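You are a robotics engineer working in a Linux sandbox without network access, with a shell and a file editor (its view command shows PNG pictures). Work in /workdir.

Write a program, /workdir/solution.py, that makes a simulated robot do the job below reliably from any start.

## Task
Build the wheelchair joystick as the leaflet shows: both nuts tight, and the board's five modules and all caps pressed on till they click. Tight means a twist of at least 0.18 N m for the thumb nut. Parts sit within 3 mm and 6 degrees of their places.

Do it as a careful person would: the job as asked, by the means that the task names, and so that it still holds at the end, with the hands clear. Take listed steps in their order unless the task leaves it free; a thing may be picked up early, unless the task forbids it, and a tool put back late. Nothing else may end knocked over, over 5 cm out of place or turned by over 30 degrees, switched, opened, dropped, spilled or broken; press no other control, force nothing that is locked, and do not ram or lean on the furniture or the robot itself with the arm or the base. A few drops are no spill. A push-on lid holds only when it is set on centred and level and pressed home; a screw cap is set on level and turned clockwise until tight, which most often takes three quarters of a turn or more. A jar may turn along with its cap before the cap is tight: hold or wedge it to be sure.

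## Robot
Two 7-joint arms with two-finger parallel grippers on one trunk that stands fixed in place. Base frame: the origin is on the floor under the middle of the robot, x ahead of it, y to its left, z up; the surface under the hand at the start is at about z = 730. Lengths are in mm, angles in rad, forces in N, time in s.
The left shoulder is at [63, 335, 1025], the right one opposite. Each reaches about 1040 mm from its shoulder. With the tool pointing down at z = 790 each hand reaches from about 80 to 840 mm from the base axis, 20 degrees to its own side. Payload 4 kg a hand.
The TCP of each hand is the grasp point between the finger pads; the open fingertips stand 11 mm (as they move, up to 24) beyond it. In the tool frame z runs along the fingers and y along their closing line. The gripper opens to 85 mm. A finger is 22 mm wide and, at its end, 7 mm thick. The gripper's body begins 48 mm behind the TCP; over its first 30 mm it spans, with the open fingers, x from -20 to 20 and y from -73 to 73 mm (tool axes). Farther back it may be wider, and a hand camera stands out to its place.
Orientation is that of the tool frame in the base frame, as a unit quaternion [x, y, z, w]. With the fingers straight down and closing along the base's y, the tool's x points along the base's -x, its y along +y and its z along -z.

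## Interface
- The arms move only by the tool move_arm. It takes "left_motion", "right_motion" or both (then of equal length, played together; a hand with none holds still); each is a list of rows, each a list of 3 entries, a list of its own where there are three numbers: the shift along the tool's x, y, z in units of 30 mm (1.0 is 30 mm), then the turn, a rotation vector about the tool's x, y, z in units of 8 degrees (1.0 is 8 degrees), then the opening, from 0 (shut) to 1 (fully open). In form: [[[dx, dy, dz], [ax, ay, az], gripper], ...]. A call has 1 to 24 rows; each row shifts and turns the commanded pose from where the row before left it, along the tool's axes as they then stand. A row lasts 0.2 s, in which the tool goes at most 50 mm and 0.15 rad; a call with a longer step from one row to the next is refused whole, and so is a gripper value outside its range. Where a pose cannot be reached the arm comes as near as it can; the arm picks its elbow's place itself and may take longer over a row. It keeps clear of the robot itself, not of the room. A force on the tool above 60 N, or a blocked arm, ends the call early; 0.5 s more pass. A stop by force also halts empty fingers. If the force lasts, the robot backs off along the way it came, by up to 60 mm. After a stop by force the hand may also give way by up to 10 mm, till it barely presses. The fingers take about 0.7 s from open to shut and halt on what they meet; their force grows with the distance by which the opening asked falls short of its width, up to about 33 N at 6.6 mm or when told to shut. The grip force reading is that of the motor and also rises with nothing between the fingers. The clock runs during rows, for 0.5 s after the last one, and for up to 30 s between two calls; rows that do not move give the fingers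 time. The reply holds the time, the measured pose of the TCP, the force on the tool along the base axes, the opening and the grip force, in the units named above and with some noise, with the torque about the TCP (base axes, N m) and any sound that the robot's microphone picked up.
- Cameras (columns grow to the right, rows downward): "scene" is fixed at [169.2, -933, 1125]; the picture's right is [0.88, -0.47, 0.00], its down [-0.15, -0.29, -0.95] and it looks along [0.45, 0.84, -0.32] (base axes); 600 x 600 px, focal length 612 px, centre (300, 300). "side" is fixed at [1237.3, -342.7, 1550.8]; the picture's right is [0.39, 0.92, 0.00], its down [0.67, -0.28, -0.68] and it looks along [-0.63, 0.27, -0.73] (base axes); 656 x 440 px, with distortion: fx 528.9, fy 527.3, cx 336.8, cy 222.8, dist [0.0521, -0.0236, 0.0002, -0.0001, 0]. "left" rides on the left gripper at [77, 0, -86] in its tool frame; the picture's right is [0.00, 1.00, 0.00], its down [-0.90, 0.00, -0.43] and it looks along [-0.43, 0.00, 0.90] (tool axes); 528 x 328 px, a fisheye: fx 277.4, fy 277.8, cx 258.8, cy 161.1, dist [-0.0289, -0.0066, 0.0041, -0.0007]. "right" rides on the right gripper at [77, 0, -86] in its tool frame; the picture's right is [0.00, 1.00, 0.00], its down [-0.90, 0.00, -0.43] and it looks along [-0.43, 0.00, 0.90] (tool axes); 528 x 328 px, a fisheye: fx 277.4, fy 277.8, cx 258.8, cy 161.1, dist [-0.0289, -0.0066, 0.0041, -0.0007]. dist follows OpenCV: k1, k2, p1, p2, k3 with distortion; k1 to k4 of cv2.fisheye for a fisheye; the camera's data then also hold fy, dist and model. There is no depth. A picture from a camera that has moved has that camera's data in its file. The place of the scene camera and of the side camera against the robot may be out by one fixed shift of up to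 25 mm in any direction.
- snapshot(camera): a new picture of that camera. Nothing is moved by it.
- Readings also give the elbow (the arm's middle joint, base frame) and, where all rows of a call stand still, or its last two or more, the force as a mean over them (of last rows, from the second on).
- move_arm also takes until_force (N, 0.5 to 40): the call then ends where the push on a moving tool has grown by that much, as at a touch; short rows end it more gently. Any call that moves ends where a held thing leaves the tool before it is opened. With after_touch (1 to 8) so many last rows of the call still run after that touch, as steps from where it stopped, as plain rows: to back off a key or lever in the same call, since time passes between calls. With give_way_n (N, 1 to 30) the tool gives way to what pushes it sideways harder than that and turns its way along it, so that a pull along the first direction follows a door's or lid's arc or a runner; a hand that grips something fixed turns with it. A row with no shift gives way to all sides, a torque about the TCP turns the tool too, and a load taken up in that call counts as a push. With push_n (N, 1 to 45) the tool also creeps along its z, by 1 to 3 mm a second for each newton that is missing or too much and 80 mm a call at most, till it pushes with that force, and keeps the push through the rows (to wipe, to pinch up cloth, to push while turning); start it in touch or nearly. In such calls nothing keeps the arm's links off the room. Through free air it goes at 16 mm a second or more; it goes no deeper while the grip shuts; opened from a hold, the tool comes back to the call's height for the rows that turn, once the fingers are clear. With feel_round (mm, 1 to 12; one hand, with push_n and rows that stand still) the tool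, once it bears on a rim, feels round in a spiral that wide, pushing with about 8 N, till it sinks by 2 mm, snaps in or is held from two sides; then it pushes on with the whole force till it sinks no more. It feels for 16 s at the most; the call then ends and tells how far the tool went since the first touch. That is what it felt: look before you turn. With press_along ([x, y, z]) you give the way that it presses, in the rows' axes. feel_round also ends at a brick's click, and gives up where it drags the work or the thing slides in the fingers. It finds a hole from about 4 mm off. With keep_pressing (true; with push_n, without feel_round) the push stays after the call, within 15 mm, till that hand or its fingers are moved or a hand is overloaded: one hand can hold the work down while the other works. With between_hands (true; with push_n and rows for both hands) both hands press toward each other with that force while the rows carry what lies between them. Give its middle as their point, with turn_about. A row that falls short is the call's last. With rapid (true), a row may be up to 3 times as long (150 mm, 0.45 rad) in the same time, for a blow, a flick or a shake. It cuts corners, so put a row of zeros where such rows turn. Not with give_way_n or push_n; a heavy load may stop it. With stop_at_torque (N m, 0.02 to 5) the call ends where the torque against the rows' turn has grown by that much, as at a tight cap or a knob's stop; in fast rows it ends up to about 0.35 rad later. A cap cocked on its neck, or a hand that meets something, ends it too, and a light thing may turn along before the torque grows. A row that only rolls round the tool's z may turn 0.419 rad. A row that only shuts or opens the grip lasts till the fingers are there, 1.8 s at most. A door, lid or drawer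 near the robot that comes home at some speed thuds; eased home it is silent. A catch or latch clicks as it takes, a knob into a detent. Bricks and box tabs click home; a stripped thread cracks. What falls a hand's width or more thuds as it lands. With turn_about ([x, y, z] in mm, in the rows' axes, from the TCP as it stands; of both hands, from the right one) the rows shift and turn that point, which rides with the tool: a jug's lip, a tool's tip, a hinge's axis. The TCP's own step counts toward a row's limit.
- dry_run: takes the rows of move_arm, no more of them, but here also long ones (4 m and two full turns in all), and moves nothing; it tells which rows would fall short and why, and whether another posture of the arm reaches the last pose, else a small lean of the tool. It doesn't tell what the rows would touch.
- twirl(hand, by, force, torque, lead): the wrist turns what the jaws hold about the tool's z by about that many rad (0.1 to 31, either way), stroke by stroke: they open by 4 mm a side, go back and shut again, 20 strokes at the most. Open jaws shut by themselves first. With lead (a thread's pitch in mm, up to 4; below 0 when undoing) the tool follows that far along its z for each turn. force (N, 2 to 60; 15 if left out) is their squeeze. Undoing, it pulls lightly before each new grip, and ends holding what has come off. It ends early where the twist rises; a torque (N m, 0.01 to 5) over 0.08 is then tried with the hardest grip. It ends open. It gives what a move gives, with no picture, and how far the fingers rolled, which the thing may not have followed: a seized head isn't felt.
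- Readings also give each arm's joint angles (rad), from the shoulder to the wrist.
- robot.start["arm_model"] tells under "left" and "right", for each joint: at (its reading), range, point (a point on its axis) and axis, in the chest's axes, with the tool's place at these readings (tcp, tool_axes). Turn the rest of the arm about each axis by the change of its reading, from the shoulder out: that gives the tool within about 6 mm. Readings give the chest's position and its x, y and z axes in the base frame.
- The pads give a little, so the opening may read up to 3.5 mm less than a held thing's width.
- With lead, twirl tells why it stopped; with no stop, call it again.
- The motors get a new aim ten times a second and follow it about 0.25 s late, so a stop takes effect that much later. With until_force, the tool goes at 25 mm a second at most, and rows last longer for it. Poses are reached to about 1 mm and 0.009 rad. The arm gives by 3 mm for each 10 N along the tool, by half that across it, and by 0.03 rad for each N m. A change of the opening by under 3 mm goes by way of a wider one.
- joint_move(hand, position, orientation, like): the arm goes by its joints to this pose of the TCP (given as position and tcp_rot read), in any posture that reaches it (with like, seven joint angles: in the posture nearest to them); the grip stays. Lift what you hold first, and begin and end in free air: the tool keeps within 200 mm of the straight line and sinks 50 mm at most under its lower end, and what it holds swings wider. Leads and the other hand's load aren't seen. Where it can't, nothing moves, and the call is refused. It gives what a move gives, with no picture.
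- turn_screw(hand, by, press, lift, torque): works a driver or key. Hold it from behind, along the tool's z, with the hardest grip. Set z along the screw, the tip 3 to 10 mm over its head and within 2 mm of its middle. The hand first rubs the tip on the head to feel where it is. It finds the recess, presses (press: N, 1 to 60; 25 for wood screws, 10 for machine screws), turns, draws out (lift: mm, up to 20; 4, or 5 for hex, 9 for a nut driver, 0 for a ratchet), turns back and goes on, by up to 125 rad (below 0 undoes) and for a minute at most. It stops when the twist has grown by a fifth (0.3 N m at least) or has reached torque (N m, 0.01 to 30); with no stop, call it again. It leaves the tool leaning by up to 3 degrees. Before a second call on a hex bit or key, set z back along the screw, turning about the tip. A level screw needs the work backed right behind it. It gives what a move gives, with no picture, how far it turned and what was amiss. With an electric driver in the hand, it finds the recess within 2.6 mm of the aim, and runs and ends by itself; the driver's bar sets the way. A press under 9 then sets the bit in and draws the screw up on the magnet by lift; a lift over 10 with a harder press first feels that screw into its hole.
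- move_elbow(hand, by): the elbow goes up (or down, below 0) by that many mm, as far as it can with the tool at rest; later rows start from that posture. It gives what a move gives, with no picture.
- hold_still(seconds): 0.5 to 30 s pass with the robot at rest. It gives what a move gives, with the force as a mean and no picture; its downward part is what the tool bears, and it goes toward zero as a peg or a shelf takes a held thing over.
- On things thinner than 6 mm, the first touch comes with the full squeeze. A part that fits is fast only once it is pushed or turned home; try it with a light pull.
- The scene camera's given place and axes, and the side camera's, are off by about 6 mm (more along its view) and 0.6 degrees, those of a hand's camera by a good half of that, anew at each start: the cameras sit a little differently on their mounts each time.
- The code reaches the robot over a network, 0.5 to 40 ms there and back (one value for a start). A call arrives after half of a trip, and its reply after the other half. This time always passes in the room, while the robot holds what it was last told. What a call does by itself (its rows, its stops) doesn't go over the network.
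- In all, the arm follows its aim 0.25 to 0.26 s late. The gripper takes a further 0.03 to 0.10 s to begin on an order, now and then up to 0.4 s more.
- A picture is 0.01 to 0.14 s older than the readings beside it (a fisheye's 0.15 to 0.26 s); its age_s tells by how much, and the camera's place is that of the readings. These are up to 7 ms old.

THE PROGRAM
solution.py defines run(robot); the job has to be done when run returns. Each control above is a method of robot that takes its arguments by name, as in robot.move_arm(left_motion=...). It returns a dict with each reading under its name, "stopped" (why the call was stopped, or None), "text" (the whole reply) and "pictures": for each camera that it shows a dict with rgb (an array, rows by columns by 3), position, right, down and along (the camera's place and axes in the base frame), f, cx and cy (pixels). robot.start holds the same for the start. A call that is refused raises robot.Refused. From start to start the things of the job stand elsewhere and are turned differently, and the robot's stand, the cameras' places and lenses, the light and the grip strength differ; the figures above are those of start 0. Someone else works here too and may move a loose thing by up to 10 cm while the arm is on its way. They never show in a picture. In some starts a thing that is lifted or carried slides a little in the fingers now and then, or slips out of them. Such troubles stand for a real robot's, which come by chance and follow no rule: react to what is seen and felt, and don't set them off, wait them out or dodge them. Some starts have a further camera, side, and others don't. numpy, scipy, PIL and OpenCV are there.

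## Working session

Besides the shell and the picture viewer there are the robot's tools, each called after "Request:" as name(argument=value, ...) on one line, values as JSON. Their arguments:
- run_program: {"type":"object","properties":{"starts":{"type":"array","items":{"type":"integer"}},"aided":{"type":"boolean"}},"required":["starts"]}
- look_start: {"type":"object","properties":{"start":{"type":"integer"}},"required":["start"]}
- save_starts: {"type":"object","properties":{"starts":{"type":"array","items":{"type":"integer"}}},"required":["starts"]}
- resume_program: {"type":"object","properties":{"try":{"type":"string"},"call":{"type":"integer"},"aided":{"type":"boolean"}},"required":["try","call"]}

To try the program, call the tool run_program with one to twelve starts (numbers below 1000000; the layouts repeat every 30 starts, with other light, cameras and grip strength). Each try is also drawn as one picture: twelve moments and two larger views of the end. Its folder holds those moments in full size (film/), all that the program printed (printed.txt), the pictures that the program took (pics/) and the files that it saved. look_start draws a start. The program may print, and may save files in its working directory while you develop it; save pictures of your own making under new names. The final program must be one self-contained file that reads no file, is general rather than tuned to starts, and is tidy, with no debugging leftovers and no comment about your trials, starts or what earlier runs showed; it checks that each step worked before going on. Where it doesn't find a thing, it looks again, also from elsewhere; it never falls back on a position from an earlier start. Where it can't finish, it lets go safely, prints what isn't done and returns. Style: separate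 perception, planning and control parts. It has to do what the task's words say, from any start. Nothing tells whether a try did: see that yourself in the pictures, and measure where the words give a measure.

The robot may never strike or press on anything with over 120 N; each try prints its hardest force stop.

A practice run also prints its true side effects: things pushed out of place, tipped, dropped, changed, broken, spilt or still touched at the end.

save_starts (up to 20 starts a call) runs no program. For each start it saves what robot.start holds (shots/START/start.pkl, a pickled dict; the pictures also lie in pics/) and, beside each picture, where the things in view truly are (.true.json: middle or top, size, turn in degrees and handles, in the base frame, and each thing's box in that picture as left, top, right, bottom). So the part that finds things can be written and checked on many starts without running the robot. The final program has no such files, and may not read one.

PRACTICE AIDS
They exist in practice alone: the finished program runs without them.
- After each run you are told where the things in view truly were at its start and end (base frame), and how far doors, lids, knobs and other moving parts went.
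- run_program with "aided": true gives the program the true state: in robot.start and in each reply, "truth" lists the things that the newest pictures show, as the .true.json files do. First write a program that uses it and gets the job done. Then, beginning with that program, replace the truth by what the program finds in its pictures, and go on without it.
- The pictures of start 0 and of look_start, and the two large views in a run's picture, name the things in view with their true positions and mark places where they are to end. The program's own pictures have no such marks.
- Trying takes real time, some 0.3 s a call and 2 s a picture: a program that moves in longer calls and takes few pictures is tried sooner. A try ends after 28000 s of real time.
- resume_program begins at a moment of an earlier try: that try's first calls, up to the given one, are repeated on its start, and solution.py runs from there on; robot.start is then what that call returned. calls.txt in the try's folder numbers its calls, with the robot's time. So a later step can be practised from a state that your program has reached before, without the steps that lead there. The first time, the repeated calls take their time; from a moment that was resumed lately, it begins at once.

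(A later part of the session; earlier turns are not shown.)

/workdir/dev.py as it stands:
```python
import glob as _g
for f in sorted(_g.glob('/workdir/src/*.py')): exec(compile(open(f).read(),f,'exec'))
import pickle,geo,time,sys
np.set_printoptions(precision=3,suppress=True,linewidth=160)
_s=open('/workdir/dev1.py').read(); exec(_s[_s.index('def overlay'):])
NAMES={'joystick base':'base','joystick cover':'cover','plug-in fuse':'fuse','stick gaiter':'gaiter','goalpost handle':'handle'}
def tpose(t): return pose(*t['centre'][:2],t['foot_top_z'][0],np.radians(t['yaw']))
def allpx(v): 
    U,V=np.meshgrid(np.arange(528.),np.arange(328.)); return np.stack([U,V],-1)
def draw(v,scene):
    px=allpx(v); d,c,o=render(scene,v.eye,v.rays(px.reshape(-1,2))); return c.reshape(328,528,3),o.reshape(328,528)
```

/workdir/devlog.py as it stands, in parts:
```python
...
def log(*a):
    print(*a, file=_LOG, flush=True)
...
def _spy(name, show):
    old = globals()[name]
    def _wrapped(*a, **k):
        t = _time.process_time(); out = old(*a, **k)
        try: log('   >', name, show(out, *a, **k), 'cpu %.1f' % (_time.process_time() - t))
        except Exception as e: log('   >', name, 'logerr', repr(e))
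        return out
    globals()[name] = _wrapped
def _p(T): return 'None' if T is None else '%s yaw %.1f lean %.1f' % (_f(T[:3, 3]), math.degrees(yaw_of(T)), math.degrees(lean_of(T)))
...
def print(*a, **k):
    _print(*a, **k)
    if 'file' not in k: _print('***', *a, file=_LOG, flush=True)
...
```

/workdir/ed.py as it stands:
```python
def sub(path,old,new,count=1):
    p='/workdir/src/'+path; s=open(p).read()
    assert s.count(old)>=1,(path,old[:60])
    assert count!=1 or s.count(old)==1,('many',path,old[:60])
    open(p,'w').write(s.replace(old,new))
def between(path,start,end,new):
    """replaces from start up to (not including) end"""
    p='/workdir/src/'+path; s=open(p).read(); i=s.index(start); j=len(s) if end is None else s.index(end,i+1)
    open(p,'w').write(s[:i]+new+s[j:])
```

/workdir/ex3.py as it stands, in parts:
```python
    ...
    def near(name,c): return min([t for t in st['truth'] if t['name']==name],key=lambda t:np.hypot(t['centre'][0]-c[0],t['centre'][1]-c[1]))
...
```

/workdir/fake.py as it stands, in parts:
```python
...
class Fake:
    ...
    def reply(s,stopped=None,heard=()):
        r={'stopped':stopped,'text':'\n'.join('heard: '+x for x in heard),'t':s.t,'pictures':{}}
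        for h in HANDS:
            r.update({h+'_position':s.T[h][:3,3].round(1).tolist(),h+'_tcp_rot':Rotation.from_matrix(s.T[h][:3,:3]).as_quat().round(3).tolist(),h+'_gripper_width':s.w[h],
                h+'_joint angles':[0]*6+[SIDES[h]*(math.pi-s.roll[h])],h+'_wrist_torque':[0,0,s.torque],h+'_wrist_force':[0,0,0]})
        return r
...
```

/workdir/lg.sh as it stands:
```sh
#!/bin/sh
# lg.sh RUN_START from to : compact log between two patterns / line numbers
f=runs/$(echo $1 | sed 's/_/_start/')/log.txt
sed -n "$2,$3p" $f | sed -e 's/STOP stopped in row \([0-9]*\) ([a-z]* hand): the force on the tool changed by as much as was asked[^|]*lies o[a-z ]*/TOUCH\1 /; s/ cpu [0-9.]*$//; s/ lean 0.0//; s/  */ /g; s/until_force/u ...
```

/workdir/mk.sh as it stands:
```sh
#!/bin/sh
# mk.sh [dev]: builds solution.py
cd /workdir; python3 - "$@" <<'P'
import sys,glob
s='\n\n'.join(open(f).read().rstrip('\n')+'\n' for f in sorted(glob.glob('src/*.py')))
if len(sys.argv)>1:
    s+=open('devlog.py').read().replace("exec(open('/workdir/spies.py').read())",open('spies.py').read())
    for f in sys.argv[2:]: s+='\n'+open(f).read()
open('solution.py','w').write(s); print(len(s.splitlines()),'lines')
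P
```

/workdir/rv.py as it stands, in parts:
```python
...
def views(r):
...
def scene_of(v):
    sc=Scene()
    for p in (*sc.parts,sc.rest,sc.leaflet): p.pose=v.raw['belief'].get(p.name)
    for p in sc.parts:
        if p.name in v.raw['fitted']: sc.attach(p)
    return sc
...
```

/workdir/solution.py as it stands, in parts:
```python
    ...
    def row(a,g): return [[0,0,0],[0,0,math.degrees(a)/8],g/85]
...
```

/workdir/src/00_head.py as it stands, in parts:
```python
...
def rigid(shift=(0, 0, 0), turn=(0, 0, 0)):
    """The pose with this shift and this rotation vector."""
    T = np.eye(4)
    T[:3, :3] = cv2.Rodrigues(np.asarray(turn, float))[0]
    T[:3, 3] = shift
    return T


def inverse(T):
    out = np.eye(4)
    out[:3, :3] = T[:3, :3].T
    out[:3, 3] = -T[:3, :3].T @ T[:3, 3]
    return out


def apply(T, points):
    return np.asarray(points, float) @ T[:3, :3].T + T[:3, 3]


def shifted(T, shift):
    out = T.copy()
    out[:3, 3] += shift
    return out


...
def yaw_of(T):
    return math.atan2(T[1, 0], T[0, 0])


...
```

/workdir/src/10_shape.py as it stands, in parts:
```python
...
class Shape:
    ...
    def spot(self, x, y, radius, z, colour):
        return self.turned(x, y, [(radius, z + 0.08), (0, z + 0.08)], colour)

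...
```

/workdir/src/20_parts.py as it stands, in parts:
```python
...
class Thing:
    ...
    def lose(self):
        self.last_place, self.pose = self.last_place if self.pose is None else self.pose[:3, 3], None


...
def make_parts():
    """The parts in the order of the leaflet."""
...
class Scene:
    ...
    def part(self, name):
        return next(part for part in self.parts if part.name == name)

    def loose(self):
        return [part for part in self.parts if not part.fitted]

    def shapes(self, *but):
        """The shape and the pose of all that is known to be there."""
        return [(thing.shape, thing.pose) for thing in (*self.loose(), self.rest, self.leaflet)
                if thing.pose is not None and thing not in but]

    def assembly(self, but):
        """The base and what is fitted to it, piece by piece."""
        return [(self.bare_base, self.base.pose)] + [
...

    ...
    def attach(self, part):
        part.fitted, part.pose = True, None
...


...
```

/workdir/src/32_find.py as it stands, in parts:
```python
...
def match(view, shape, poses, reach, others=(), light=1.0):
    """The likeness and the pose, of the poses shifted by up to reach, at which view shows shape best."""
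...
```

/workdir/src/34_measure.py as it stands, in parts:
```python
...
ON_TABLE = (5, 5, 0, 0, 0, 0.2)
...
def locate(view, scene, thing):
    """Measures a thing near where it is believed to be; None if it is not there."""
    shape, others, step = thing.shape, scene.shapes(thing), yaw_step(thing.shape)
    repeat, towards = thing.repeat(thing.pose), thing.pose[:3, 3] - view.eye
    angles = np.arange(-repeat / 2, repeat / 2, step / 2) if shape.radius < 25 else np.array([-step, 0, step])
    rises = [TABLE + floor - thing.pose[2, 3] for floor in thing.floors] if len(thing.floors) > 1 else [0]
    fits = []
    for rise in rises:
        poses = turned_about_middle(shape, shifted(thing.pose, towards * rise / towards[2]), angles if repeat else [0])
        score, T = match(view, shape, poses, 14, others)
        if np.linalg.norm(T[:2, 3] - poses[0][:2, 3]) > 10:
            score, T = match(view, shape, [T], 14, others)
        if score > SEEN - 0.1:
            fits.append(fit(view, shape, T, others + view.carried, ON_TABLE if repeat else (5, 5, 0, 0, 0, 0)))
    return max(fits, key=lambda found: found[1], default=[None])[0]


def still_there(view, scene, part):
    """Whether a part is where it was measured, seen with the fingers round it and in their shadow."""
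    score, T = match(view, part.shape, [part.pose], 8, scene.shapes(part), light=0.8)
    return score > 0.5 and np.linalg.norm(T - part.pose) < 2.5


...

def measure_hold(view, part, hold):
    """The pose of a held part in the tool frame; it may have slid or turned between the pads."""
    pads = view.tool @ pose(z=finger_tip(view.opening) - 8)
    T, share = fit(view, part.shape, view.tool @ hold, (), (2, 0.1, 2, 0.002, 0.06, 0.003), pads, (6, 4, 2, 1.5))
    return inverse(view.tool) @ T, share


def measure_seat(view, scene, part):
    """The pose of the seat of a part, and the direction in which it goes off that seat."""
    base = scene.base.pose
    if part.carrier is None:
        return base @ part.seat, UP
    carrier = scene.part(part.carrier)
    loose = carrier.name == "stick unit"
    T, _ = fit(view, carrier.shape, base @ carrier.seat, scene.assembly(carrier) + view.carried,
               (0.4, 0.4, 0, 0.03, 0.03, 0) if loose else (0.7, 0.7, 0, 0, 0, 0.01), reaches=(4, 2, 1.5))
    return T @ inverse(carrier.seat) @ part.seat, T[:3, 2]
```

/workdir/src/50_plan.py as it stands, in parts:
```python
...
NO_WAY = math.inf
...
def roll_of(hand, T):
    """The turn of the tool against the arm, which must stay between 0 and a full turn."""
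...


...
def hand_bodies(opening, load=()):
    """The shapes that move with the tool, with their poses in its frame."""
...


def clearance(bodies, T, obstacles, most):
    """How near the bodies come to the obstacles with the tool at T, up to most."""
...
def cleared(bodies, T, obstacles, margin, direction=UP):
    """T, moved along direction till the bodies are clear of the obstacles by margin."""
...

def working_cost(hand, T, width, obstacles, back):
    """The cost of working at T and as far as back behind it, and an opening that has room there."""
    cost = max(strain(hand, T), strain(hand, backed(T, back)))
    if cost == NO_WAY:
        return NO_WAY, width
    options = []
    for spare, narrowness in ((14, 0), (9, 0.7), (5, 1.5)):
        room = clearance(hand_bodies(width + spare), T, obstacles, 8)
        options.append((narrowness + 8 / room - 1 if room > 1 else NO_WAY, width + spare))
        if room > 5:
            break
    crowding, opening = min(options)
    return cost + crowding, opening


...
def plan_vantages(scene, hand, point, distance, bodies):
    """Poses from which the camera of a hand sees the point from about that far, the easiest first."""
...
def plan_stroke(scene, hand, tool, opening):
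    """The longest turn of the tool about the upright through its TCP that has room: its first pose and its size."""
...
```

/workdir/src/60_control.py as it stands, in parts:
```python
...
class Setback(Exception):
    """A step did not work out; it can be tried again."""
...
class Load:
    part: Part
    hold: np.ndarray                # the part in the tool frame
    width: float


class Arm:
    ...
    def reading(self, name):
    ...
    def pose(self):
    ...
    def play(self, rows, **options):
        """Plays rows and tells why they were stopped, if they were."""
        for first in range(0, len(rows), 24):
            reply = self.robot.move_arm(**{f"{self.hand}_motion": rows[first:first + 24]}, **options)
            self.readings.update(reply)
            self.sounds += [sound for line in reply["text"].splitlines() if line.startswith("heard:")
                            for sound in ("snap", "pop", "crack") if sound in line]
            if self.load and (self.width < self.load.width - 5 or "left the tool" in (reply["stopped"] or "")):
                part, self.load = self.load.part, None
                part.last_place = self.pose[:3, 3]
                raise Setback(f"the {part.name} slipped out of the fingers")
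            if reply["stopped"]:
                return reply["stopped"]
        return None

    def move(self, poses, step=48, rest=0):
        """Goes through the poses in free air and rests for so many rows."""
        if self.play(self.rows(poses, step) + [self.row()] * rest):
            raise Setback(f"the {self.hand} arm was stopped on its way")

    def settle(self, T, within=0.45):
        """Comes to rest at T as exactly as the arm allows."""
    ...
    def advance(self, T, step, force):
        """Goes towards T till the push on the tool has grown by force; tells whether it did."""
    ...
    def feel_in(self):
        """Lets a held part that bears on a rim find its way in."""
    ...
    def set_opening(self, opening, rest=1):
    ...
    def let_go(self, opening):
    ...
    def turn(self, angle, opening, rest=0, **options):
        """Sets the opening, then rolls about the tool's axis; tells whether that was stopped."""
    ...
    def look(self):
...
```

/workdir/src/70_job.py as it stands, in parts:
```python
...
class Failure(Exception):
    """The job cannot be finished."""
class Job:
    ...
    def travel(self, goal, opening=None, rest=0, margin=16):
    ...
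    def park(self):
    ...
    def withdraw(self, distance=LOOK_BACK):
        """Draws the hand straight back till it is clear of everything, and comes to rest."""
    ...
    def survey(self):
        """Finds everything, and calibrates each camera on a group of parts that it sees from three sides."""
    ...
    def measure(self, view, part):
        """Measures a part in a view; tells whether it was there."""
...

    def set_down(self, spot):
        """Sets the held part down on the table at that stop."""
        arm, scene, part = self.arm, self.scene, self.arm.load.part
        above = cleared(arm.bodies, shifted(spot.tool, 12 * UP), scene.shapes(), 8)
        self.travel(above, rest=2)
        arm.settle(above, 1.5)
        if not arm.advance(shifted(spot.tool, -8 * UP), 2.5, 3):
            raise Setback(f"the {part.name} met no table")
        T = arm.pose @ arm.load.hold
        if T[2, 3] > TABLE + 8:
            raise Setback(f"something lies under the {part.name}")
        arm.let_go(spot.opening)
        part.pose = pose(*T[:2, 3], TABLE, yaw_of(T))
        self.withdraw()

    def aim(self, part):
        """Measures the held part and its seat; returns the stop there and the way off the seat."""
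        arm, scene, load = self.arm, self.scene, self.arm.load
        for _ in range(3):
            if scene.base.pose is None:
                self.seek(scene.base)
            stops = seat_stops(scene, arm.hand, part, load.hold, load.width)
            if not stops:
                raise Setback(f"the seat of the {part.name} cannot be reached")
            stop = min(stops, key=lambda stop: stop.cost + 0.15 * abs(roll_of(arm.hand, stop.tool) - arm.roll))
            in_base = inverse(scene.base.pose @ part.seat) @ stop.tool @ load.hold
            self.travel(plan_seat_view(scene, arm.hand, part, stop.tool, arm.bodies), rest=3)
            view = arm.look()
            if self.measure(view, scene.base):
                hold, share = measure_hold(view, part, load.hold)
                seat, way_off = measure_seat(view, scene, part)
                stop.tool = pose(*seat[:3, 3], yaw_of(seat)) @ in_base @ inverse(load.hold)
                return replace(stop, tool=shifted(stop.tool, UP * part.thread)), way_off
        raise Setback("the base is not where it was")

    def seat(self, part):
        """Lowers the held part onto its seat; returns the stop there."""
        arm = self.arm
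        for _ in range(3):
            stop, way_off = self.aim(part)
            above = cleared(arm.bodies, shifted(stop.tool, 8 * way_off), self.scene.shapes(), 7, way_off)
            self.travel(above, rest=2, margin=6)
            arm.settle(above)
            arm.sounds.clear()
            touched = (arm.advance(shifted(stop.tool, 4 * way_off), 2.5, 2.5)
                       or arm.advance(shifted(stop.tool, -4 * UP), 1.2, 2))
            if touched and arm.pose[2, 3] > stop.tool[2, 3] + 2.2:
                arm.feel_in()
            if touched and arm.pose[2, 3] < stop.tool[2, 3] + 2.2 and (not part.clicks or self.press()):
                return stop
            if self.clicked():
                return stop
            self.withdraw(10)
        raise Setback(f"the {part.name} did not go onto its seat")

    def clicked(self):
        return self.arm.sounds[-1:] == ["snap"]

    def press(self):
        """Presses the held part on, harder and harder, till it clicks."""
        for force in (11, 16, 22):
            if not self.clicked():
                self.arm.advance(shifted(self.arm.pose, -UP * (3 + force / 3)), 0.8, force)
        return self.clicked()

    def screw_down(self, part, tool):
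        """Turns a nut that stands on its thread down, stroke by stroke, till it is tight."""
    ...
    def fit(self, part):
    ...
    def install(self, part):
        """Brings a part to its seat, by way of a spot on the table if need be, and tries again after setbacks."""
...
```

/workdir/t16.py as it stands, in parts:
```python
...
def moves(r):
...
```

```bash
cd /workdir && export OMP_NUM_THREADS=1 OPENBLAS_NUM_THREADS=1; cat > t14.py <<'P'
exec(open('rv.py').read())
R=[]
for r in sys.argv[1:]:
    V=views(r)
    for v in V:
        if v.name!='pick.look' or V[v.i-1].name!='pick.look': continue
        sc=scene_of(v); p=min((p for p in sc.loose() if p.pose is not None),key=lambda p:math.dist(p.pose[:2,3],v.tool[:2,3]))
        if math.dist(V[v.i-1].tool[:3,3],v.tool[:3,3])>110 or v.tool[2,3]>V[v.i-1].tool[2,3]-20: continue
        far=match(v,p.shape,[p.pose],8,sc.shapes(p),light=0.8); near=match(v,p.shape,[p.pose],1.5,sc.shapes(p),light=0.8)
        print(r,v.i,p.name[:9],'far %.2f near %.2f off %.1f'%(far[0],near[0],np.linalg.norm(far[1]-p.pose)),end=' ; ' if far[0]>0.75 and far[0]-near[0]<0.03 else '  <<<\n')
P
python3 t14.py 012_1 012_2 012_3 012_4 013_3 013_4 013_5 013_6 | sed 's/.*; //' 
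```

```text
012_1 17 centring  far 0.70 near 0.70 off 0.1  <<<
012_1 20 centring  far 0.69 near 0.69 off 0.2  <<<
012_1 23 centring  far 0.70 near 0.70 off 0.5  <<<
012_1 26 centring  far 0.69 near 0.69 off 0.2  <<<
012_1 29 centring  far 0.69 near 0.69 off 0.1  <<<
012_1 32 centring  far 0.70 near 0.70 off 0.5  <<<
012_1 35 centring  far 0.71 near 0.71 off 0.3  <<<
012_1 38 centring  far 0.70 near 0.70 off 0.1  <<<
012_1 41 centring  far 0.70 near 0.70 off 0.4  <<<
012_2 17 centring  far 0.58 near 0.58 off 0.3  <<<
012_2 20 centring  far 0.57 near 0.57 off 0.4  <<<
012_2 23 centring  far 0.58 near 0.58 off 0.4  <<<
012_2 26 centring  far 0.58 near 0.58 off 0.5  <<<
012_2 29 centring  far 0.56 near 0.56 off 0.6  <<<
012_2 32 centring  far 0.59 near 0.59 off 0.6  <<<
012_2 35 centring  far 0.57 near 0.57 off 0.5  <<<
012_2 38 centring  far 0.57 near 0.57 off 0.2  <<<
012_2 41 centring  far 0.57 near 0.57 off 0.3  <<<
012_3 17 centring  far 0.64 near 0.64 off 0.4  <<<
012_3 25 circuit b far 0.28 near 0.22 off 11.4  <<<
012_4 17 centring  far 0.69 near 0.69 off 0.1  <<<
012_4 33 radio mod far 0.68 near 0.68 off 0.3  <<<
012_4 36 radio mod far 0.69 near 0.69 off 0.7  <<<
012_4 39 radio mod far 0.70 near 0.70 off 0.8  <<<
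012_4 42 radio mod far 0.68 near 0.68 off 0.8  <<<
012_4 45 radio mod far 0.68 near 0.68 off 2.3  <<<
012_4 48 radio mod far 0.67 near 0.67 off 2.4  <<<
012_4 51 radio mod far 0.68 near 0.68 off 1.2  <<<
012_4 54 radio mod far 0.68 near 0.68 off 0.2  <<<
012_4 57 radio mod far 0.67 near 0.67 off 0.4  <<<
013_3 17 centring  far 0.64 near 0.64 off 0.4  <<<
013_3 37 radio mod far 0.71 near 0.71 off 1.2  <<<
013_3 39 radio mod far 0.68 near 0.68 off 1.1  <<<
013_3 44 radio mod far 0.44 near 0.41 off 5.3  <<<
013_3 46 radio mod far 0.45 near 0.43 off 4.4  <<<
013_3 48 radio mod far 0.54 near 0.54 off 2.1  <<<
013_4 17 centring  far 0.61 near 0.61 off 0.3  <<<
013_4 33 radio mod far 0.69 near 0.69 off 0.6  <<<
013_5 17 centring  far 0.64 near 0.64 off 0.2  <<<
013_6 17 centring  far 0.69 near 0.69 off 0.2  <<<
013_6 35 radio mod far 0.57 near 0.57 off 1.1  <<<
013_6 37 radio mod far 0.69 near 0.68 off 5.5  <<<
013_6 39 radio mod far 0.68 near 0.65 off 5.8  <<<
013_6 41 radio mod far 0.69 near 0.67 off 5.9  <<<
013_6 43 radio mod far 0.69 near 0.68 off 5.0  <<<
013_6 45 radio mod far 0.69 near 0.67 off 5.8  <<<
013_6 47 radio mod far 0.71 near 0.69 off 5.4  <<<
013_6 49 radio mod far 0.69 near 0.67 off 5.7  <<<
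013_6 51 radio mod far 0.68 near 0.65 off 6.0  <<<
```

```bash
cd /workdir && export OMP_NUM_THREADS=1 OPENBLAS_NUM_THREADS=1; cat > t18.py <<'P'
exec(open('rv.py').read())
parts={p.name:p for p in make_parts()}; out={}
rng=np.random.default_rng(0)
def disp(p,A,B): return np.linalg.norm(apply(A,p.shape.points)-apply(B,p.shape.points),axis=1).max()
for r in sys.argv[1:]:
    for v in views(r):
        if not v.name.endswith('aim.look'): continue
        n,H=v.raw['load']; p=parts[n]; M,sh=measure_hold(v,p,H); row=[disp(p,M,H),sh]
        for d in (rigid((4,0,0)),rigid((0,0,4)),pose(z=15)@rigid(turn=(0,0.15,0))@pose(z=-15)):
            W=d@H; M2,s2=measure_hold(v,p,W); row+=[disp(p,M2,W),disp(p,M2,H)]
        out.setdefault(n,[]).append(row)
for n,R in out.items():
    R=np.array(R); print('%-16s n%d disp max %.1f med %.1f share min %.2f | seen/left:'%(n,len(R),R[:,0].max(),np.median(R[:,0]),R[:,1].min()),np.median(R[:,2:],0).round(1))
P
python3 t18.py 012_1 012_2 012_3 012_4 013_3 013_4 013_5 013_6
```

```text
stick unit       n8 disp max 4.7 med 2.5 share min 0.59 | seen/left: [4.5 4.1 3.  3.4 5.2 3.7]
centring cone    n6 disp max 2.8 med 1.1 share min 0.53 | seen/left: [2.3 2.7 3.4 1.8 1.8 2.1]
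circuit board    n5 disp max 2.8 med 1.3 share min 0.79 | seen/left: [3.  4.2 5.2 1.2 7.  3.4]
buzzer           n5 disp max 1.5 med 1.1 share min 0.71 | seen/left: [3.5 2.9 2.9 3.8 1.4 2.6]
fuse             n5 disp max 1.7 med 0.9 share min 0.59 | seen/left: [1.5 5.3 2.7 3.4 3.9 1.8]
radio module     n5 disp max 1.9 med 1.7 share min 0.45 | seen/left: [0.1 4.1 0.5 3.9 1.6 1.8]
display          n2 disp max 0.8 med 0.7 share min 0.71 | seen/left: [2.5 4.2 2.6 5.7 4.8 3.6]
relay            n2 disp max 1.5 med 1.3 share min 0.68 | seen/left: [0.7 4.1 2.6 3.1 3.4 1.5]
cover            n2 disp max 2.4 med 2.0 share min 0.33 | seen/left: [ 4.5  3.4  7.   6.1 11.2 12.6]
first thumb nut  n2 disp max 3.2 med 2.0 share min 0.76 | seen/left: [2.7 3.6 3.  3.3 3.2 2. ]
second thumb nut n1 disp max 1.0 med 1.0 share min 0.74 | seen/left: [2.9 2.2 2.6 3.3 2.6 1.5]
blue cap         n1 disp max 0.3 med 0.3 share min 0.50 | seen/left: [1.2 3.2 3.1 3.2 1.2 2.2]
red cap          n1 disp max 0.2 med 0.2 share min 0.04 | seen/left: [0.7 4.6 1.9 5.3 0.4 2.6]
```

```bash
cd /workdir && cat > e1.py <<'P'
from ed import *
# 1: closed hand as well
sub('50_plan.py','''    options = []
    for spare, narrowness in ((14, 0), (9, 0.7), (5, 1.5)):
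        room = clearance(hand_bodies(width + spare), T, obstacles, 8)
''','''    options, shut = [], clearance(hand_bodies(width), T, obstacles, 3)
    if shut < 1:
        return NO_WAY, width
    for spare, narrowness in ((14, 0), (9, 0.7), (5, 1.5)):
        room = clearance(hand_bodies(width + spare), T, obstacles, 8)
''')
sub('50_plan.py','''    return cost + crowding, opening''','''    return cost + crowding + 3 / shut - 1, opening''')
# 3: white parts
sub('34_measure.py','''        if score > SEEN - 0.1:
            fits.append(fit(view, shape, T, others + view.carried, ON_TABLE if repeat else (5, 5, 0, 0, 0, 0)))
    return max(fits, key=lambda found: found[1], default=[None])[0]
''','''        T, share = fit(view, shape, T, others + view.carried, ON_TABLE if repeat else (5, 5, 0, 0, 0, 0))
        if score > 0.5 and score + share / 3 > 0.75:
            fits.append((share, T))
    return max(fits, key=lambda found: found[0], default=(0, None))[1]
''')
sub('34_measure.py','''    score, T = match(view, part.shape, [part.pose], 8, scene.shapes(part), light=0.8)
    return score > 0.5 and np.linalg.norm(T - part.pose) < 2.5
''','''    here, nearby = (match(view, part.shape, [part.pose], reach, scene.shapes(part), 0.8)[0] for reach in (1.5, 8))
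    return here > max(0.35, nearby - 0.06)
''')
between('34_measure.py','def measure_hold','def measure_seat','')
sub('34_measure.py','''    return T @ inverse(carrier.seat) @ part.seat, T[:3, 2]''','''    return T @ inverse(carrier.seat) @ part.seat, T[:3, 2]


def measure_fitted(view, scene, part):
    """The pose of a part that was put on its seat, or None if the view does not show it there."""
    seat = scene.base.pose @ part.seat
    T, share = fit(view, part.shape, seat, scene.assembly(part), (2, 2, 0, 0, 0, 0.05 * bool(part.period)),
                   reaches=(4, 2, 1.5))
    return T if share > 0.2 else None''')
# 5: shifted in the fingers
sub('60_control.py','''    hold: np.ndarray                # the part in the tool frame
    width: float
''','''    hold: np.ndarray                # the part in the tool frame
    width: float
    askew: bool = False             # it has shifted, and nobody knows how
''')
between('60_control.py','            if self.load and (self.width <','            if reply["stopped"]:','''            if self.load:
                self.check_load(reply["stopped"] or "")
''')
sub('60_control.py','''    def move(self, poses''','''    def check_load(self, stopped):
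        load = self.load
        if self.width < 2 or "left the tool" in stopped:
            self.load, load.part.last_place = None, self.pose[:3, 3]
            raise Setback(f"the {load.part.name} slipped out of the fingers")
        if abs(self.width - load.width) > 1.8 and not load.askew:
            load.askew = True
            raise Setback(f"the {load.part.name} shifted in the fingers")

    def move(self, poses''')
sub('60_control.py','it has shifted, and nobody knows how','it has shifted in a way that is not known')
sub('70_job.py','''                hold, share = measure_hold(view, part, load.hold)
''','')
between('70_job.py','    def set_down','    def aim','''    def set_down(self, spot):
        """Sets the held part down on the table at that stop."""
        arm, scene, load = self.arm, self.scene, self.arm.load
        above = cleared(arm.bodies, shifted(spot.tool, (35 if load.askew else 12) * UP), scene.shapes(), 8)
        self.travel(above, rest=2)
        touched = arm.advance(shifted(spot.tool, -8 * UP), 2.5, 3)
        T = arm.pose @ load.hold
        if not load.askew and (not touched or T[2, 3] > TABLE + 12):
            raise Setback(f"the {load.part.name} did not meet the table")
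        arm.let_go(spot.opening)
        load.part.pose = pose(*T[:2, 3], TABLE, yaw_of(T))
        self.withdraw()
        if load.askew:
            load.part.lose()

''')
between('70_job.py','    def seat(self','    def clicked','''    def seat(self, part):
        """Lowers the held part onto its seat; returns the stop there."""
        arm = self.arm
        for _ in range(2):
            stop, way_off = self.aim(part)
            above = cleared(arm.bodies, shifted(stop.tool, 8 * way_off), self.scene.shapes(), 7, way_off)
            self.travel(above, rest=2, margin=6)
            arm.settle(above)
            if self.lower(stop.tool, way_off, part.clicks):
                return stop
            self.withdraw(10)
        raise Setback(f"the {part.name} did not go onto its seat")

    def lower(self, tool, way_off, clicks):
        """Goes down to tool, firmly or feeling round where the part catches; tells whether it is home."""
        arm = self.arm

        def high():
            return arm.pose[2, 3] > tool[2, 3] + 2.2

        arm.sounds.clear()
        near, beyond = shifted(tool, 4 * way_off), shifted(tool, -4 * UP)
        touched = arm.advance(near, 2.5, 2.5) or arm.advance(beyond, 1.2, 2)
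        if touched and high():
            touched = arm.advance(shifted(arm.pose, -UP * (arm.pose - beyond)[2, 3]), 1.5, 5)
        if touched and high():
            arm.feel_in()
        return self.press() if clicks else touched and not high()

''')
P
python3 e1.py; sed -i '/measure_hold/d' spies.py; grep -n "def press" -A8 src/70_job.py
```

```text
233:    def press(self):
234-        """Presses the held part on, harder and harder, till it clicks."""
235-        for force in (11, 16, 22):
236-            if not self.clicked():
237-                self.arm.advance(shifted(self.arm.pose, -UP * (3 + force / 3)), 0.8, force)
238-        return self.clicked()
239-
240-    def screw_down(self, part, tool):
241-        """Turns a nut that stands on its thread down, stroke by stroke, till it is tight."""
```

```bash
cd /workdir && grep -h "press.advance" runs/013*/log.txt | sed -e 's/STOP stopped in row \([0-9]*\)[^|]*asked[^|]*lies o[a-z ]*/TOUCH\1 /; s/  */ /g' | cut -c1-170 | head -14; grep -h "press.advance" runs/013_start3/log.txt | head -1 | cut -c100-600
```

```text
#296 t568 r fit.seat.press.advance r9 until_force=11 p[652.0 -67.8 783.9] e[0.0 -0.2 5.5] y-1.60 w23.9 F[-3.3 -2.2 8.8] Tz0.02 heard: snap
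#157 t320 l fit.seat.press.advance r9 until_force=11 p[574.5 -78.6 786.5] e[-0.5 0.0 5.6] y1.05 w32.1 F[-1.2 1.6 7.0] Tz0.00 heard: snap
3.9 F[-3.3 -2.2 8.8] Tz0.02  heard: snap
```

```bash
cd /workdir && ./lg.sh 013_3 '/^#293 /' '/^#299 /' 200; ./lg.sh 013_3 '/^#529 /' '/Fitted the blue/' 200 | tail -7; python3 - <<'P'
import pickle
f=open('runs/013_start3/moves.pkl','rb')
while True:
    try: m=pickle.load(f)
    except Exception: break
    if m['kw'].get('until_force')==11: print([l for l in m['rep']['text'].splitlines() if not l.startswith(('left','chest'))], m['rep']['stopped']); break
P
```

```text
#293 t561 r travel.move r5 p[652.1 -67.8 812.1] e[0.1 -0.2 -0.7] y-1.60 w23.9 F[-0.2 0.0 -0.2] Tz0.00 
#294 t564 r advance r10 uf=2.5 p[651.7 -67.9 788.4] e[-0.3 -0.3 0.8] y-1.60 w23.9 F[1.1 -0.1 -1.0] Tz0.00 
#295 t565 r advance r8 uf=2 p[652.0 -67.6 785.1] e[0.0 0.0 5.5] y-1.61 w23.9 F[0.0 0.0 -0.3] Tz0.02 TOUCH6 's line, as far along as t 
#296 t568 r press.advance r9 uf=11 p[652.0 -67.8 783.9] e[0.0 -0.2 5.5] y-1.60 w23.9 F[-3.3 -2.2 8.8] Tz0.02 heard: snap
#297 t569 r fit.let_go.set_opening r2 p[652.0 -67.8 783.9] e[0.0 -0.2 5.5] y-1.60 w37.9 F[-0.1 -0.0 0.2] Tz0.00 
#298 t571 r fit.withdraw.move r6 p[652.0 -67.8 838.9] e[0.0 0.0 -5.0] y-1.60 w37.9 F[-0.2 -0.1 0.2] Tz-0.01 
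#299 t571 PIC 60 right fit.look
#546 t1060 r advance r5 uf=2.5 p[665.1 -81.3 809.7] e[-0.3 -0.6 0.3] y-2.38 w18.0 F[-0.2 -0.9 2.3] Tz-0.01 
#547 t1060 r advance r7 uf=2 p[665.0 -81.6 809.5] e[-0.4 -0.9 8.1] y-2.38 w18.0 F[0.3 -1.3 0.7] Tz0.06 TOUCH3 's line, as far along as t 
#548 t1062 r feel_in r2 push_n=8 feel_round=5 p[664.7 -82.4 805.2] e[-0.7 -1.7 3.8] y-2.38 w18.0 F[-2.8 -2.9 3.9] Tz0.01 STOP stopped in row 2 (right hand): it sank and bears again, or is held from tw
#549 t1064 r fit.let_go.set_opening r2 p[664.7 -82.4 805.2] e[-0.7 -1.7 3.8] y-2.38 w31.7 F[-0.1 -0.2 0.1] Tz0.00 
#550 t1065 r fit.withdraw.move r6 p[664.6 -83.3 864.7] e[-0.1 -0.9 -0.5] y-2.38 w31.7 F[0.0 -0.1 0.4] Tz-0.01 
#551 t1065 PIC 82 right fit.look
*** Fitted the blue cap.
['t: 567.7', 'right_position: [652.0, -67.8, 783.9]', 'right_tcp_rot: [0.719, 0.695, -0.001, 0.0]', 'right_wrist_force: [-3.3, -2.2, 8.8]', 'right_wrist_torque: [0.08, 0.06, 0.02]', 'right_gripper_width: 23.9', 'right_grip_force: 40.6', 'right_joint angles: [0.321, 1.073, -0.239, 0.965, 0.236, 1.129, 0.997]', 'right_elbow: [406.2, -219.0, 1226.4]', "right joints allow a turn about the tool's z of: [4.538, -2.269]", 'heard: snap'] None
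```

```bash
cd /workdir && cat > e1.py <<'P'
from ed import *
between('70_job.py','    def lower(self','    def screw_down','''    def lower(self, tool, way_off, clicks):
        """Goes down to tool, firmly or feeling round where the part catches; tells whether it is home."""
        arm = self.arm

        def height():
            return arm.pose[2, 3] - tool[2, 3]

        def home():
            return arm.sounds[-1:] == ["snap"] if clicks else -4 < height() < 2.2

        def push(force):
            arm.advance(shifted(arm.pose, -UP * (max(height(), 0) + 3 + 0.6 * force)), 1.2, force)

        arm.sounds.clear()
        if not (arm.advance(shifted(tool, 4 * way_off), 2.5, 2.5) or arm.advance(shifted(tool, -5 * UP), 1.2, 2)):
            return home() and clicks
        if not home():
            push(12 if clicks else 5)
        if not home() and height() > 2:
            arm.feel_in()
        for force in (16, 22) * clicks:
            if not home():
                push(force)
        return home()

''')
between('70_job.py','    def screw_down','    def recover','''    def screw_down(self, part, tool):
        """Turns a nut that stands on its thread down, stroke by stroke, till it is tight."""
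        arm, wide = self.arm, self.arm.width + 8
        arm.let_go(wide)
        tool = shifted(tool, -UP * (part.thread - 2))
        first, stroke = plan_stroke(self.scene, arm.hand, tool, wide)
        if stroke < 0.6:
            raise Failure(f"there is no room to turn the {part.name}")
        self.travel(first, rest=2, margin=3.5)
        arm.settle(first, 0.7)
        turned = 0.0
        while turned < 60:
            stopped = arm.turn(stroke, 0, stop_at_torque=0.1)
            turned += max(0.3, roll_of(arm.hand, first) - roll_of(arm.hand, arm.pose))
            arm.turn(roll_of(arm.hand, arm.pose) - roll_of(arm.hand, first) or 0.01, wide)
            if stopped and self.tighten(first, stroke, wide):
                return
        raise Failure(f"the {part.name} did not get tight")

    def tighten(self, first, stroke, wide):
        return True

    def fit(self, part):
        stop = self.seat(part)
        if part.thread:
            self.screw_down(part, stop.tool)
        else:
            self.arm.let_go(stop.opening)
        self.scene.attach(part)
        self.withdraw()
        view = self.arm.look()
        if self.measure(view, self.scene.base):
            measure_fitted(view, self.scene, part)

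''')
P
python3 e1.py
cat >> spies.py <<'P'
_spy('measure_fitted', lambda T, view, scene, part: '%s %s' % (part.name, 'None' if T is None else _p(inverse(scene.base.pose @ part.seat) @ T)))
P
cat > x1.py <<'P'
def _tighten(self, first, stroke, wide):
    arm = self.arm
    def back():
        arm.set_opening(wide, 2); arm.move([first], 5, rest=2)
    back()
    arm.set_opening(0, 2)
    for i in range(22):
        arm.turn(0.06, 0, rest=2); T = [arm.reading('wrist_torque')[2]]
        for k in range(4): arm.play([arm.row()]); T.append(arm.reading('wrist_torque')[2])
        log('XX step %d w%.1f g%.0f mean %.3f sd %.2f' % (i, arm.width, arm.reading('grip_force'), np.mean(T), np.std(T)))
    back()
    for lim in (0.15, 0.2, 0.25, 0.3):
        arm.set_opening(0, 2); st = arm.play([arm.row(turn=(0, 0, 0.06))] * 20, stop_at_torque=lim)
        log('XX slow', lim, bool(st), 'turned %.2f' % (roll_of(arm.hand, first) - roll_of(arm.hand, arm.pose)), 'Tz', arm.reading('wrist_torque')[2]); back()
    for tq in (0.2, 0.3):
        r = arm.robot.twirl(hand=arm.hand, by=1.0, force=60, torque=tq, lead=1.25); arm.readings.update(r)
        log('XX twirl', tq, [l for l in r['text'].splitlines() if not l.startswith(('left', 'right', 'chest', 't:'))])
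    arm.opening = 40; arm.move([first], 5, rest=2)
    return True
Job.tighten = _tighten
def _build(self):
    self.survey()
    for n in ('stick unit', 'centring cone', 'cover', 'first thumb nut', 'red cap', 'gaiter', 'gaiter ring', 'handle', 'handle cap'):
        self.install(self.scene.part(n)); print('Fitted', n)
    for c, T in plan_vantages(self.scene, self.arm.hand, apply(self.scene.base.pose, (STICK_X, 0, 0)), 170, self.arm.bodies)[:9:2]:
        self.travel(T, 85, rest=3); self.arm.look()
    self.park()
Job.build = _build
P
./mk.sh dev x1.py; export OMP_NUM_THREADS=1 OPENBLAS_NUM_THREADS=1; timeout 550 python3 t13.py 1 2>&1 | tail -12
```

```text
1829 lines
Fitted the cover.
Fitted the first thumb nut.
Fitted the second thumb nut.
Fitted the blue cap.
Fitted the red cap.
Fitted the green cap.
Fitted the yellow cap.
Fitted the gaiter.
Fitted the gaiter ring.
Fitted the handle.
Fitted the handle cap.
LAYOUT 1 cpu 145 t 723 snaps 84 lifts 57 bad [] hits {}
```

Request:
run_program(starts=[4,7,8,10], aided=true)

```text
start 4: the program ran to its end; ended at 781 s after 428 calls; force stops 0; side effects: none; picture: runs/015_start4/film.png
truly, at the start (base frame, mm): joystick base middle [583.0, -76.0, 760.0], turned 59.0 degrees; stick unit middle [432.0, -78.0, 777.0], turned -35.0 degrees; centring cone middle [469.0, 268.0, 736.0], turned -170.0 degrees; stick gaiter middle [762.0, -279.0, 745.0], turned -91.0 degrees; gaiter ring middle [704.0, -360.0, 735.0], turned 61.0 degrees; goalpost handle middle [875.0, -296.0, 748.0], turned 120.0 degrees; circuit board middle [609.0, 274.0, 748.0], turned -77.0 degrees; joystick cover middle [841.0, 285.0, 752.0], turned 15.0 degrees; handle cap middle [753.0, 8.0, 739.0], turned -14.0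 degrees; plug-in fuse middle [397.0, 166.0, 739.0], turned -18.0 degrees; radio module middle [614.0, 387.0, 740.0], turned 34.0 degrees; buzzer middle [563.0, 105.0, 738.0], turned 117.0 degrees; relay middle [613.0, 174.0, 739.0], turned -39.0 degrees; display middle [659.0, 395.0, 744.0], turned 125.0 degrees; thumb nut middle [439.0, -17.0, 737.0], turned 50.0 degrees; thumb nut middle [654.0, -239.0, 737.0], turned 26.0 degrees
truly, at the end (base frame, mm): joystick base middle [582.0, -76.0, 760.0], turned 60.0 degrees; stick unit middle [554.0, -123.0, 787.0], turned -30.0 degrees; centring cone middle [554.0, -124.0, 768.0], turned 159.0 degrees; stick gaiter middle [554.0, -123.0, 793.0], turned -77.0 degrees; gaiter ring middle [554.0, -124.0, 786.0], turned 90.0 degrees; goalpost handle middle [555.0, -123.0, 829.0], turned -142.0 degrees; circuit board middle [609.0, 274.0, 748.0], turned -77.0 degrees; joystick cover middle [582.0, -76.0, 762.0], turned 59.0 degrees; handle cap middle [554.0, -123.0, 832.0], turned -15.0 degrees; plug-in fuse middle [397.0, 166.0, 739.0], turned -18.0 degrees; radio module middle [614.0, 387.0, 740.0], turned 34.0 degrees; buzzer middle [563.0, 105.0, 738.0], turned 117.0 degrees; relay middle [613.0, 174.0, 739.0], turned -39.0 degrees; display middle [659.0, 395.0, 744.0], turned 125.0 degrees; thumb nut middle [439.0, -17.0, 737.0], turned 50.0 degrees; thumb nut middle [634.0, 12.0, 785.0], turned 56.0 degrees
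Fitted stick unit
Fitted centring cone
Fitted cover
Fitted first thumb nut
Fitted red cap
Setback: the fingers did not shut on the gaiter.
Fitted gaiter
Fitted gaiter ring
Fitted handle
Fitted handle cap
time 782 calls 428 pics 61 cpu 114

start 7: the program ran to its end; ended at 1030 s after 530 calls; force stops 0; side effects: none; picture: runs/015_start7/film.png
truly, at the start (base frame, mm): joystick base middle [618.0, -103.0, 760.0], turned -79.0 degrees; stick unit middle [508.0, 18.0, 777.0], turned -1.0 degrees; centring cone middle [498.0, 88.0, 736.0], turned -177.0 degrees; stick gaiter middle [690.0, -413.0, 745.0], turned -133.0 degrees; gaiter ring middle [688.0, -307.0, 735.0], turned 141.0 degrees; goalpost handle middle [464.0, -465.0, 748.0], turned -86.0 degrees; circuit board middle [564.0, 249.0, 748.0], turned -62.0 degrees; joystick cover middle [690.0, 186.0, 752.0], turned 92.0 degrees; handle cap middle [590.0, -293.0, 739.0], turned -131.0 degrees; plug-in fuse middle [473.0, 363.0, 739.0], turned 13.0 degrees; radio module middle [904.0, 215.0, 740.0], turned -46.0 degrees; buzzer middle [436.0, 250.0, 738.0], turned -155.0 degrees; relay middle [432.0, 88.0, 739.0], turned 100.0 degrees; display middle [692.0, 448.0, 744.0], turned 127.0 degrees; thumb nut middle [732.0, -58.0, 737.0], turned 128.0 degrees; thumb nut middle [735.0, -155.0, 737.0], turned -142.0 degrees
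truly, at the end (base frame, mm): joystick base middle [598.0, -115.0, 760.0], turned -72.0 degrees; stick unit middle [582.0, -63.0, 787.0], turned 18.0 degrees; centring cone middle [582.0, -63.0, 768.0], turned 178.0 degrees; stick gaiter middle [582.0, -63.0, 793.0], turned -92.0 degrees; gaiter ring middle [583.0, -64.0, 786.0], turned 171.0 degrees; goalpost handle middle [581.0, -62.0, 829.0], turned -72.0 degrees; circuit board middle [564.0, 249.0, 748.0], turned -62.0 degrees; joystick cover middle [598.0, -116.0, 762.0], turned -72.0 degrees; handle cap middle [582.0, -63.0, 832.0], turned -98.0 degrees; plug-in fuse middle [473.0, 363.0, 739.0], turned 13.0 degrees; radio module middle [904.0, 215.0, 740.0], turned -46.0 degrees; buzzer middle [436.0, 250.0, 738.0], turned -155.0 degrees; relay middle [432.0, 88.0, 739.0], turned 100.0 degrees; display middle [692.0, 448.0, 744.0], turned 127.0 degrees; thumb nut middle [732.0, -58.0, 737.0], turned 128.0 degrees; thumb nut middle [629.0, -212.0, 785.0], turned -160.0 degrees
Setback: the right arm fell short.
Setback: the stick unit did not meet the table.
Setback: the stick unit did not meet the table.
Setback: the stick unit did not meet the table.
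Fitted stick unit
Fitted centring cone
Setback: the cover did not go onto its seat.
Fitted cover
Fitted first thumb nut
Fitted red cap
Setback: the gaiter has been moved.
Fitted gaiter
Setback: the gaiter ring did not go onto its seat.
Fitted gaiter ring
Fitted handle
Fitted handle cap
time 1030 calls 530 pics 74 cpu 143

start 8: the program ran to its end; ended at 845 s after 454 calls; force stops 0; side effects: none; picture: runs/015_start8/film.png
truly, at the start (base frame, mm): joystick base middle [506.0, -24.0, 760.0], turned -90.0 degrees; stick unit middle [676.0, 4.0, 777.0], turned 20.0 degrees; centring cone middle [327.0, -20.0, 736.0], turned -75.0 degrees; stick gaiter middle [341.0, -242.0, 745.0], turned -145.0 degrees; gaiter ring middle [416.0, -459.0, 735.0], turned 57.0 degrees; goalpost handle middle [814.0, -354.0, 748.0], turned -150.0 degrees; circuit board middle [454.0, 266.0, 748.0], turned -86.0 degrees; joystick cover middle [628.0, 188.0, 752.0], turned 71.0 degrees; handle cap middle [584.0, -252.0, 739.0], turned 93.0 degrees; plug-in fuse middle [588.0, 396.0, 739.0], turned 122.0 degrees; radio module middle [467.0, 442.0, 740.0], turned -140.0 degrees; buzzer middle [618.0, 433.0, 738.0], turned 174.0 degrees; relay middle [511.0, 140.0, 739.0], turned -78.0 degrees; display middle [550.0, 351.0, 744.0], turned 165.0 degrees; thumb nut middle [406.0, -4.0, 737.0], turned 104.0 degrees; thumb nut middle [460.0, -260.0, 737.0], turned 156.0 degrees
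truly, at the end (base frame, mm): joystick base middle [501.0, -21.0, 760.0], turned -89.0 degrees; stick unit middle [501.0, 34.0, 787.0], turned 1.0 degrees; centring cone middle [500.0, 34.0, 768.0], turned -59.0 degrees; stick gaiter middle [501.0, 34.0, 793.0], turned 170.0 degrees; gaiter ring middle [500.0, 34.0, 786.0], turned 117.0 degrees; goalpost handle middle [501.0, 35.0, 829.0], turned -90.0 degrees; circuit board middle [454.0, 266.0, 748.0], turned -86.0 degrees; joystick cover middle [501.0, -21.0, 762.0], turned -90.0 degrees; handle cap middle [501.0, 34.0, 832.0], turned 123.0 degrees; plug-in fuse middle [588.0, 396.0, 739.0], turned 122.0 degrees; radio module middle [467.0, 442.0, 740.0], turned -140.0 degrees; buzzer middle [618.0, 433.0, 738.0], turned 174.0 degrees; relay middle [511.0, 140.0, 739.0], turned -78.0 degrees; display middle [550.0, 351.0, 744.0], turned 165.0 degrees; thumb nut middle [406.0, -4.0, 737.0], turned 104.0 degrees; thumb nut middle [502.0, -123.0, 785.0], turned 165.0 degrees
Fitted stick unit
Fitted centring cone
Setback: the cover did not go onto its seat.
Setback: the cover did not go onto its seat.
Fitted cover
Fitted first thumb nut
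Fitted red cap
Fitted gaiter
Fitted gaiter ring
Fitted handle
Fitted handle cap
time 845 calls 454 pics 63 cpu 117

start 10: the program ran to its end; ended at 247 s after 114 calls; force stops 0; side effects: joy cover is still touched; picture: runs/015_start10/film.png
truly, at the start (base frame, mm): joystick base middle [583.0, 61.0, 760.0], turned 95.0 degrees; stick unit middle [454.0, 199.0, 777.0], turned -25.0 degrees; centring cone middle [443.0, 372.0, 736.0], turned 21.0 degrees; stick gaiter middle [588.0, -207.0, 745.0], turned -89.0 degrees; gaiter ring middle [702.0, -208.0, 735.0], turned -111.0 degrees; goalpost handle middle [683.0, -308.0, 748.0], turned 179.0 degrees; circuit board middle [629.0, 291.0, 748.0], turned -102.0 degrees; joystick cover middle [733.0, 360.0, 752.0], turned -93.0 degrees; handle cap middle [740.0, -40.0, 739.0], turned -93.0 degrees; plug-in fuse middle [477.0, 456.0, 739.0], turned 30.0 degrees; radio module middle [503.0, 119.0, 740.0], turned -169.0 degrees; buzzer middle [559.0, 367.0, 738.0], turned -87.0 degrees; relay middle [479.0, 284.0, 739.0], turned -52.0 degrees; display middle [525.0, 417.0, 744.0], turned -88.0 degrees; thumb nut middle [706.0, 168.0, 737.0], turned -167.0 degrees; thumb nut middle [508.0, 72.0, 737.0], turned 146.0 degrees
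truly, at the end (base frame, mm): joystick base middle [583.0, 61.0, 760.0], turned 95.0 degrees; stick unit middle [620.0, 14.0, 750.0], turned -153.0 degrees; centring cone middle [603.0, 11.0, 756.0], turned -114.0 degrees; stick gaiter middle [588.0, -207.0, 745.0], turned -89.0 degrees; gaiter ring middle [702.0, -208.0, 735.0], turned -111.0 degrees; goalpost handle middle [683.0, -308.0, 748.0], turned 179.0 degrees; circuit board middle [629.0, 291.0, 748.0], turned -102.0 degrees; joystick cover middle [591.0, 86.0, 778.0], turned -88.0 degrees; handle cap middle [740.0, -40.0, 739.0], turned -93.0 degrees; plug-in fuse middle [477.0, 456.0, 739.0], turned 30.0 degrees; radio module middle [503.0, 119.0, 740.0], turned -169.0 degrees; buzzer middle [559.0, 367.0, 738.0], turned -87.0 degrees; relay middle [479.0, 284.0, 739.0], turned -52.0 degrees; display middle [525.0, 417.0, 744.0], turned -88.0 degrees; thumb nut middle [706.0, 168.0, 737.0], turned -167.0 degrees; thumb nut middle [508.0, 72.0, 737.0], turned 146.0 degrees
Fitted stick unit
Fitted centring cone
Setback: the base is not where it was.
Setback: the cover did not meet the table.
Setback: the cover did not meet the table.
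Setback: the cover did not meet the table.
Setback: the cover did not meet the table.
Setback: the cover did not meet the table.
Setback: the cover did not meet the table.
Setback: the cover did not meet the table.
Setback: the cover did not meet the table.
Stopped: the cover could not be fitted.
time 247 calls 114 pics 26 cpu 79
```

```bash
cd /workdir && for s in 4 7 8; do echo == $s; grep -h "^XX step" runs/015_start$s/log.txt | awk '{printf "%s/%s ", substr($4,2), $7} END {print $5}'; grep -h "^XX [st][lw]" runs/015_start$s/log.txt | cut -c1-300; done
```

```text
== 4
25.4/0.022 25.4/0.018 25.4/-0.012 25.1/0.028 25.1/0.034 25.1/0.092 25.1/0.070 25.1/0.118 25.4/0.160 25.4/0.130 25.8/0.078 25.8/0.074 25.8/0.014 25.8/-0.012 25.6/-0.008 25.3/-0.078 25.3/0.070 25.3/0.076 25.9/0.136 26.0/0.112 26.0/0.070 26.0/0.056 g24
XX slow 0.15 True turned 0.01 Tz -0.05
XX slow 0.2 True turned 0.02 Tz -0.02
XX slow 0.25 True turned 0.03 Tz -0.03
XX slow 0.3 True turned 0.04 Tz 0.02
XX twirl 0.2 ['fingers rolled: 0.017', 'strokes: 2', 'stopped: the twist at the wrist rose to the torque asked for']
XX twirl 0.3 ['fingers rolled: 0.995', 'strokes: 1']
== 7
25.3/0.076 25.3/0.064 25.3/0.112 25.3/0.142 25.3/0.136 25.3/0.138 26.1/0.176 26.1/0.206 26.1/0.138 25.2/0.134 25.2/0.082 25.2/0.090 25.2/0.160 25.3/0.254 25.3/0.238 25.3/0.196 25.9/0.172 25.9/0.166 25.9/0.064 25.6/0.064 25.6/-0.056 25.1/-0.052 g38
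XX slow 0.15 True turned 0.01 Tz -0.25
XX slow 0.2 True turned 0.03 Tz -0.27
XX slow 0.25 True turned 0.32 Tz -0.2
XX slow 0.3 True turned 0.03 Tz -0.22
XX twirl 0.2 ['fingers rolled: 0.0', 'strokes: 2', 'stopped: the twist at the wrist rose to the torque asked for']
XX twirl 0.3 ['fingers rolled: 0.279', 'strokes: 2', 'stopped: the twist at the wrist rose to the torque asked for']
== 8
26.1/0.056 26.1/0.038 26.1/0.076 26.1/0.100 26.1/0.104 25.4/0.044 25.4/-0.080 25.3/0.154 25.3/0.172 25.3/0.216 25.3/0.318 25.4/0.288 25.4/0.372 25.4/0.336 25.9/0.302 25.9/0.250 25.9/0.212 25.6/0.166 25.6/0.074 25.0/0.238 25.0/0.300 25.4/0.358 g42
XX slow 0.15 True turned 0.03 Tz -0.57
XX slow 0.2 True turned 0.03 Tz -0.49
XX slow 0.25 True turned 0.03 Tz -0.36
XX slow 0.3 True turned 0.05 Tz -0.43
XX twirl 0.2 ['fingers rolled: 0.017', 'strokes: 2', 'stopped: the twist at the wrist rose to the torque asked for']
XX twirl 0.3 ['fingers rolled: 0.017', 'strokes: 2', 'stopped: the twist at the wrist rose to the torque asked for']
```

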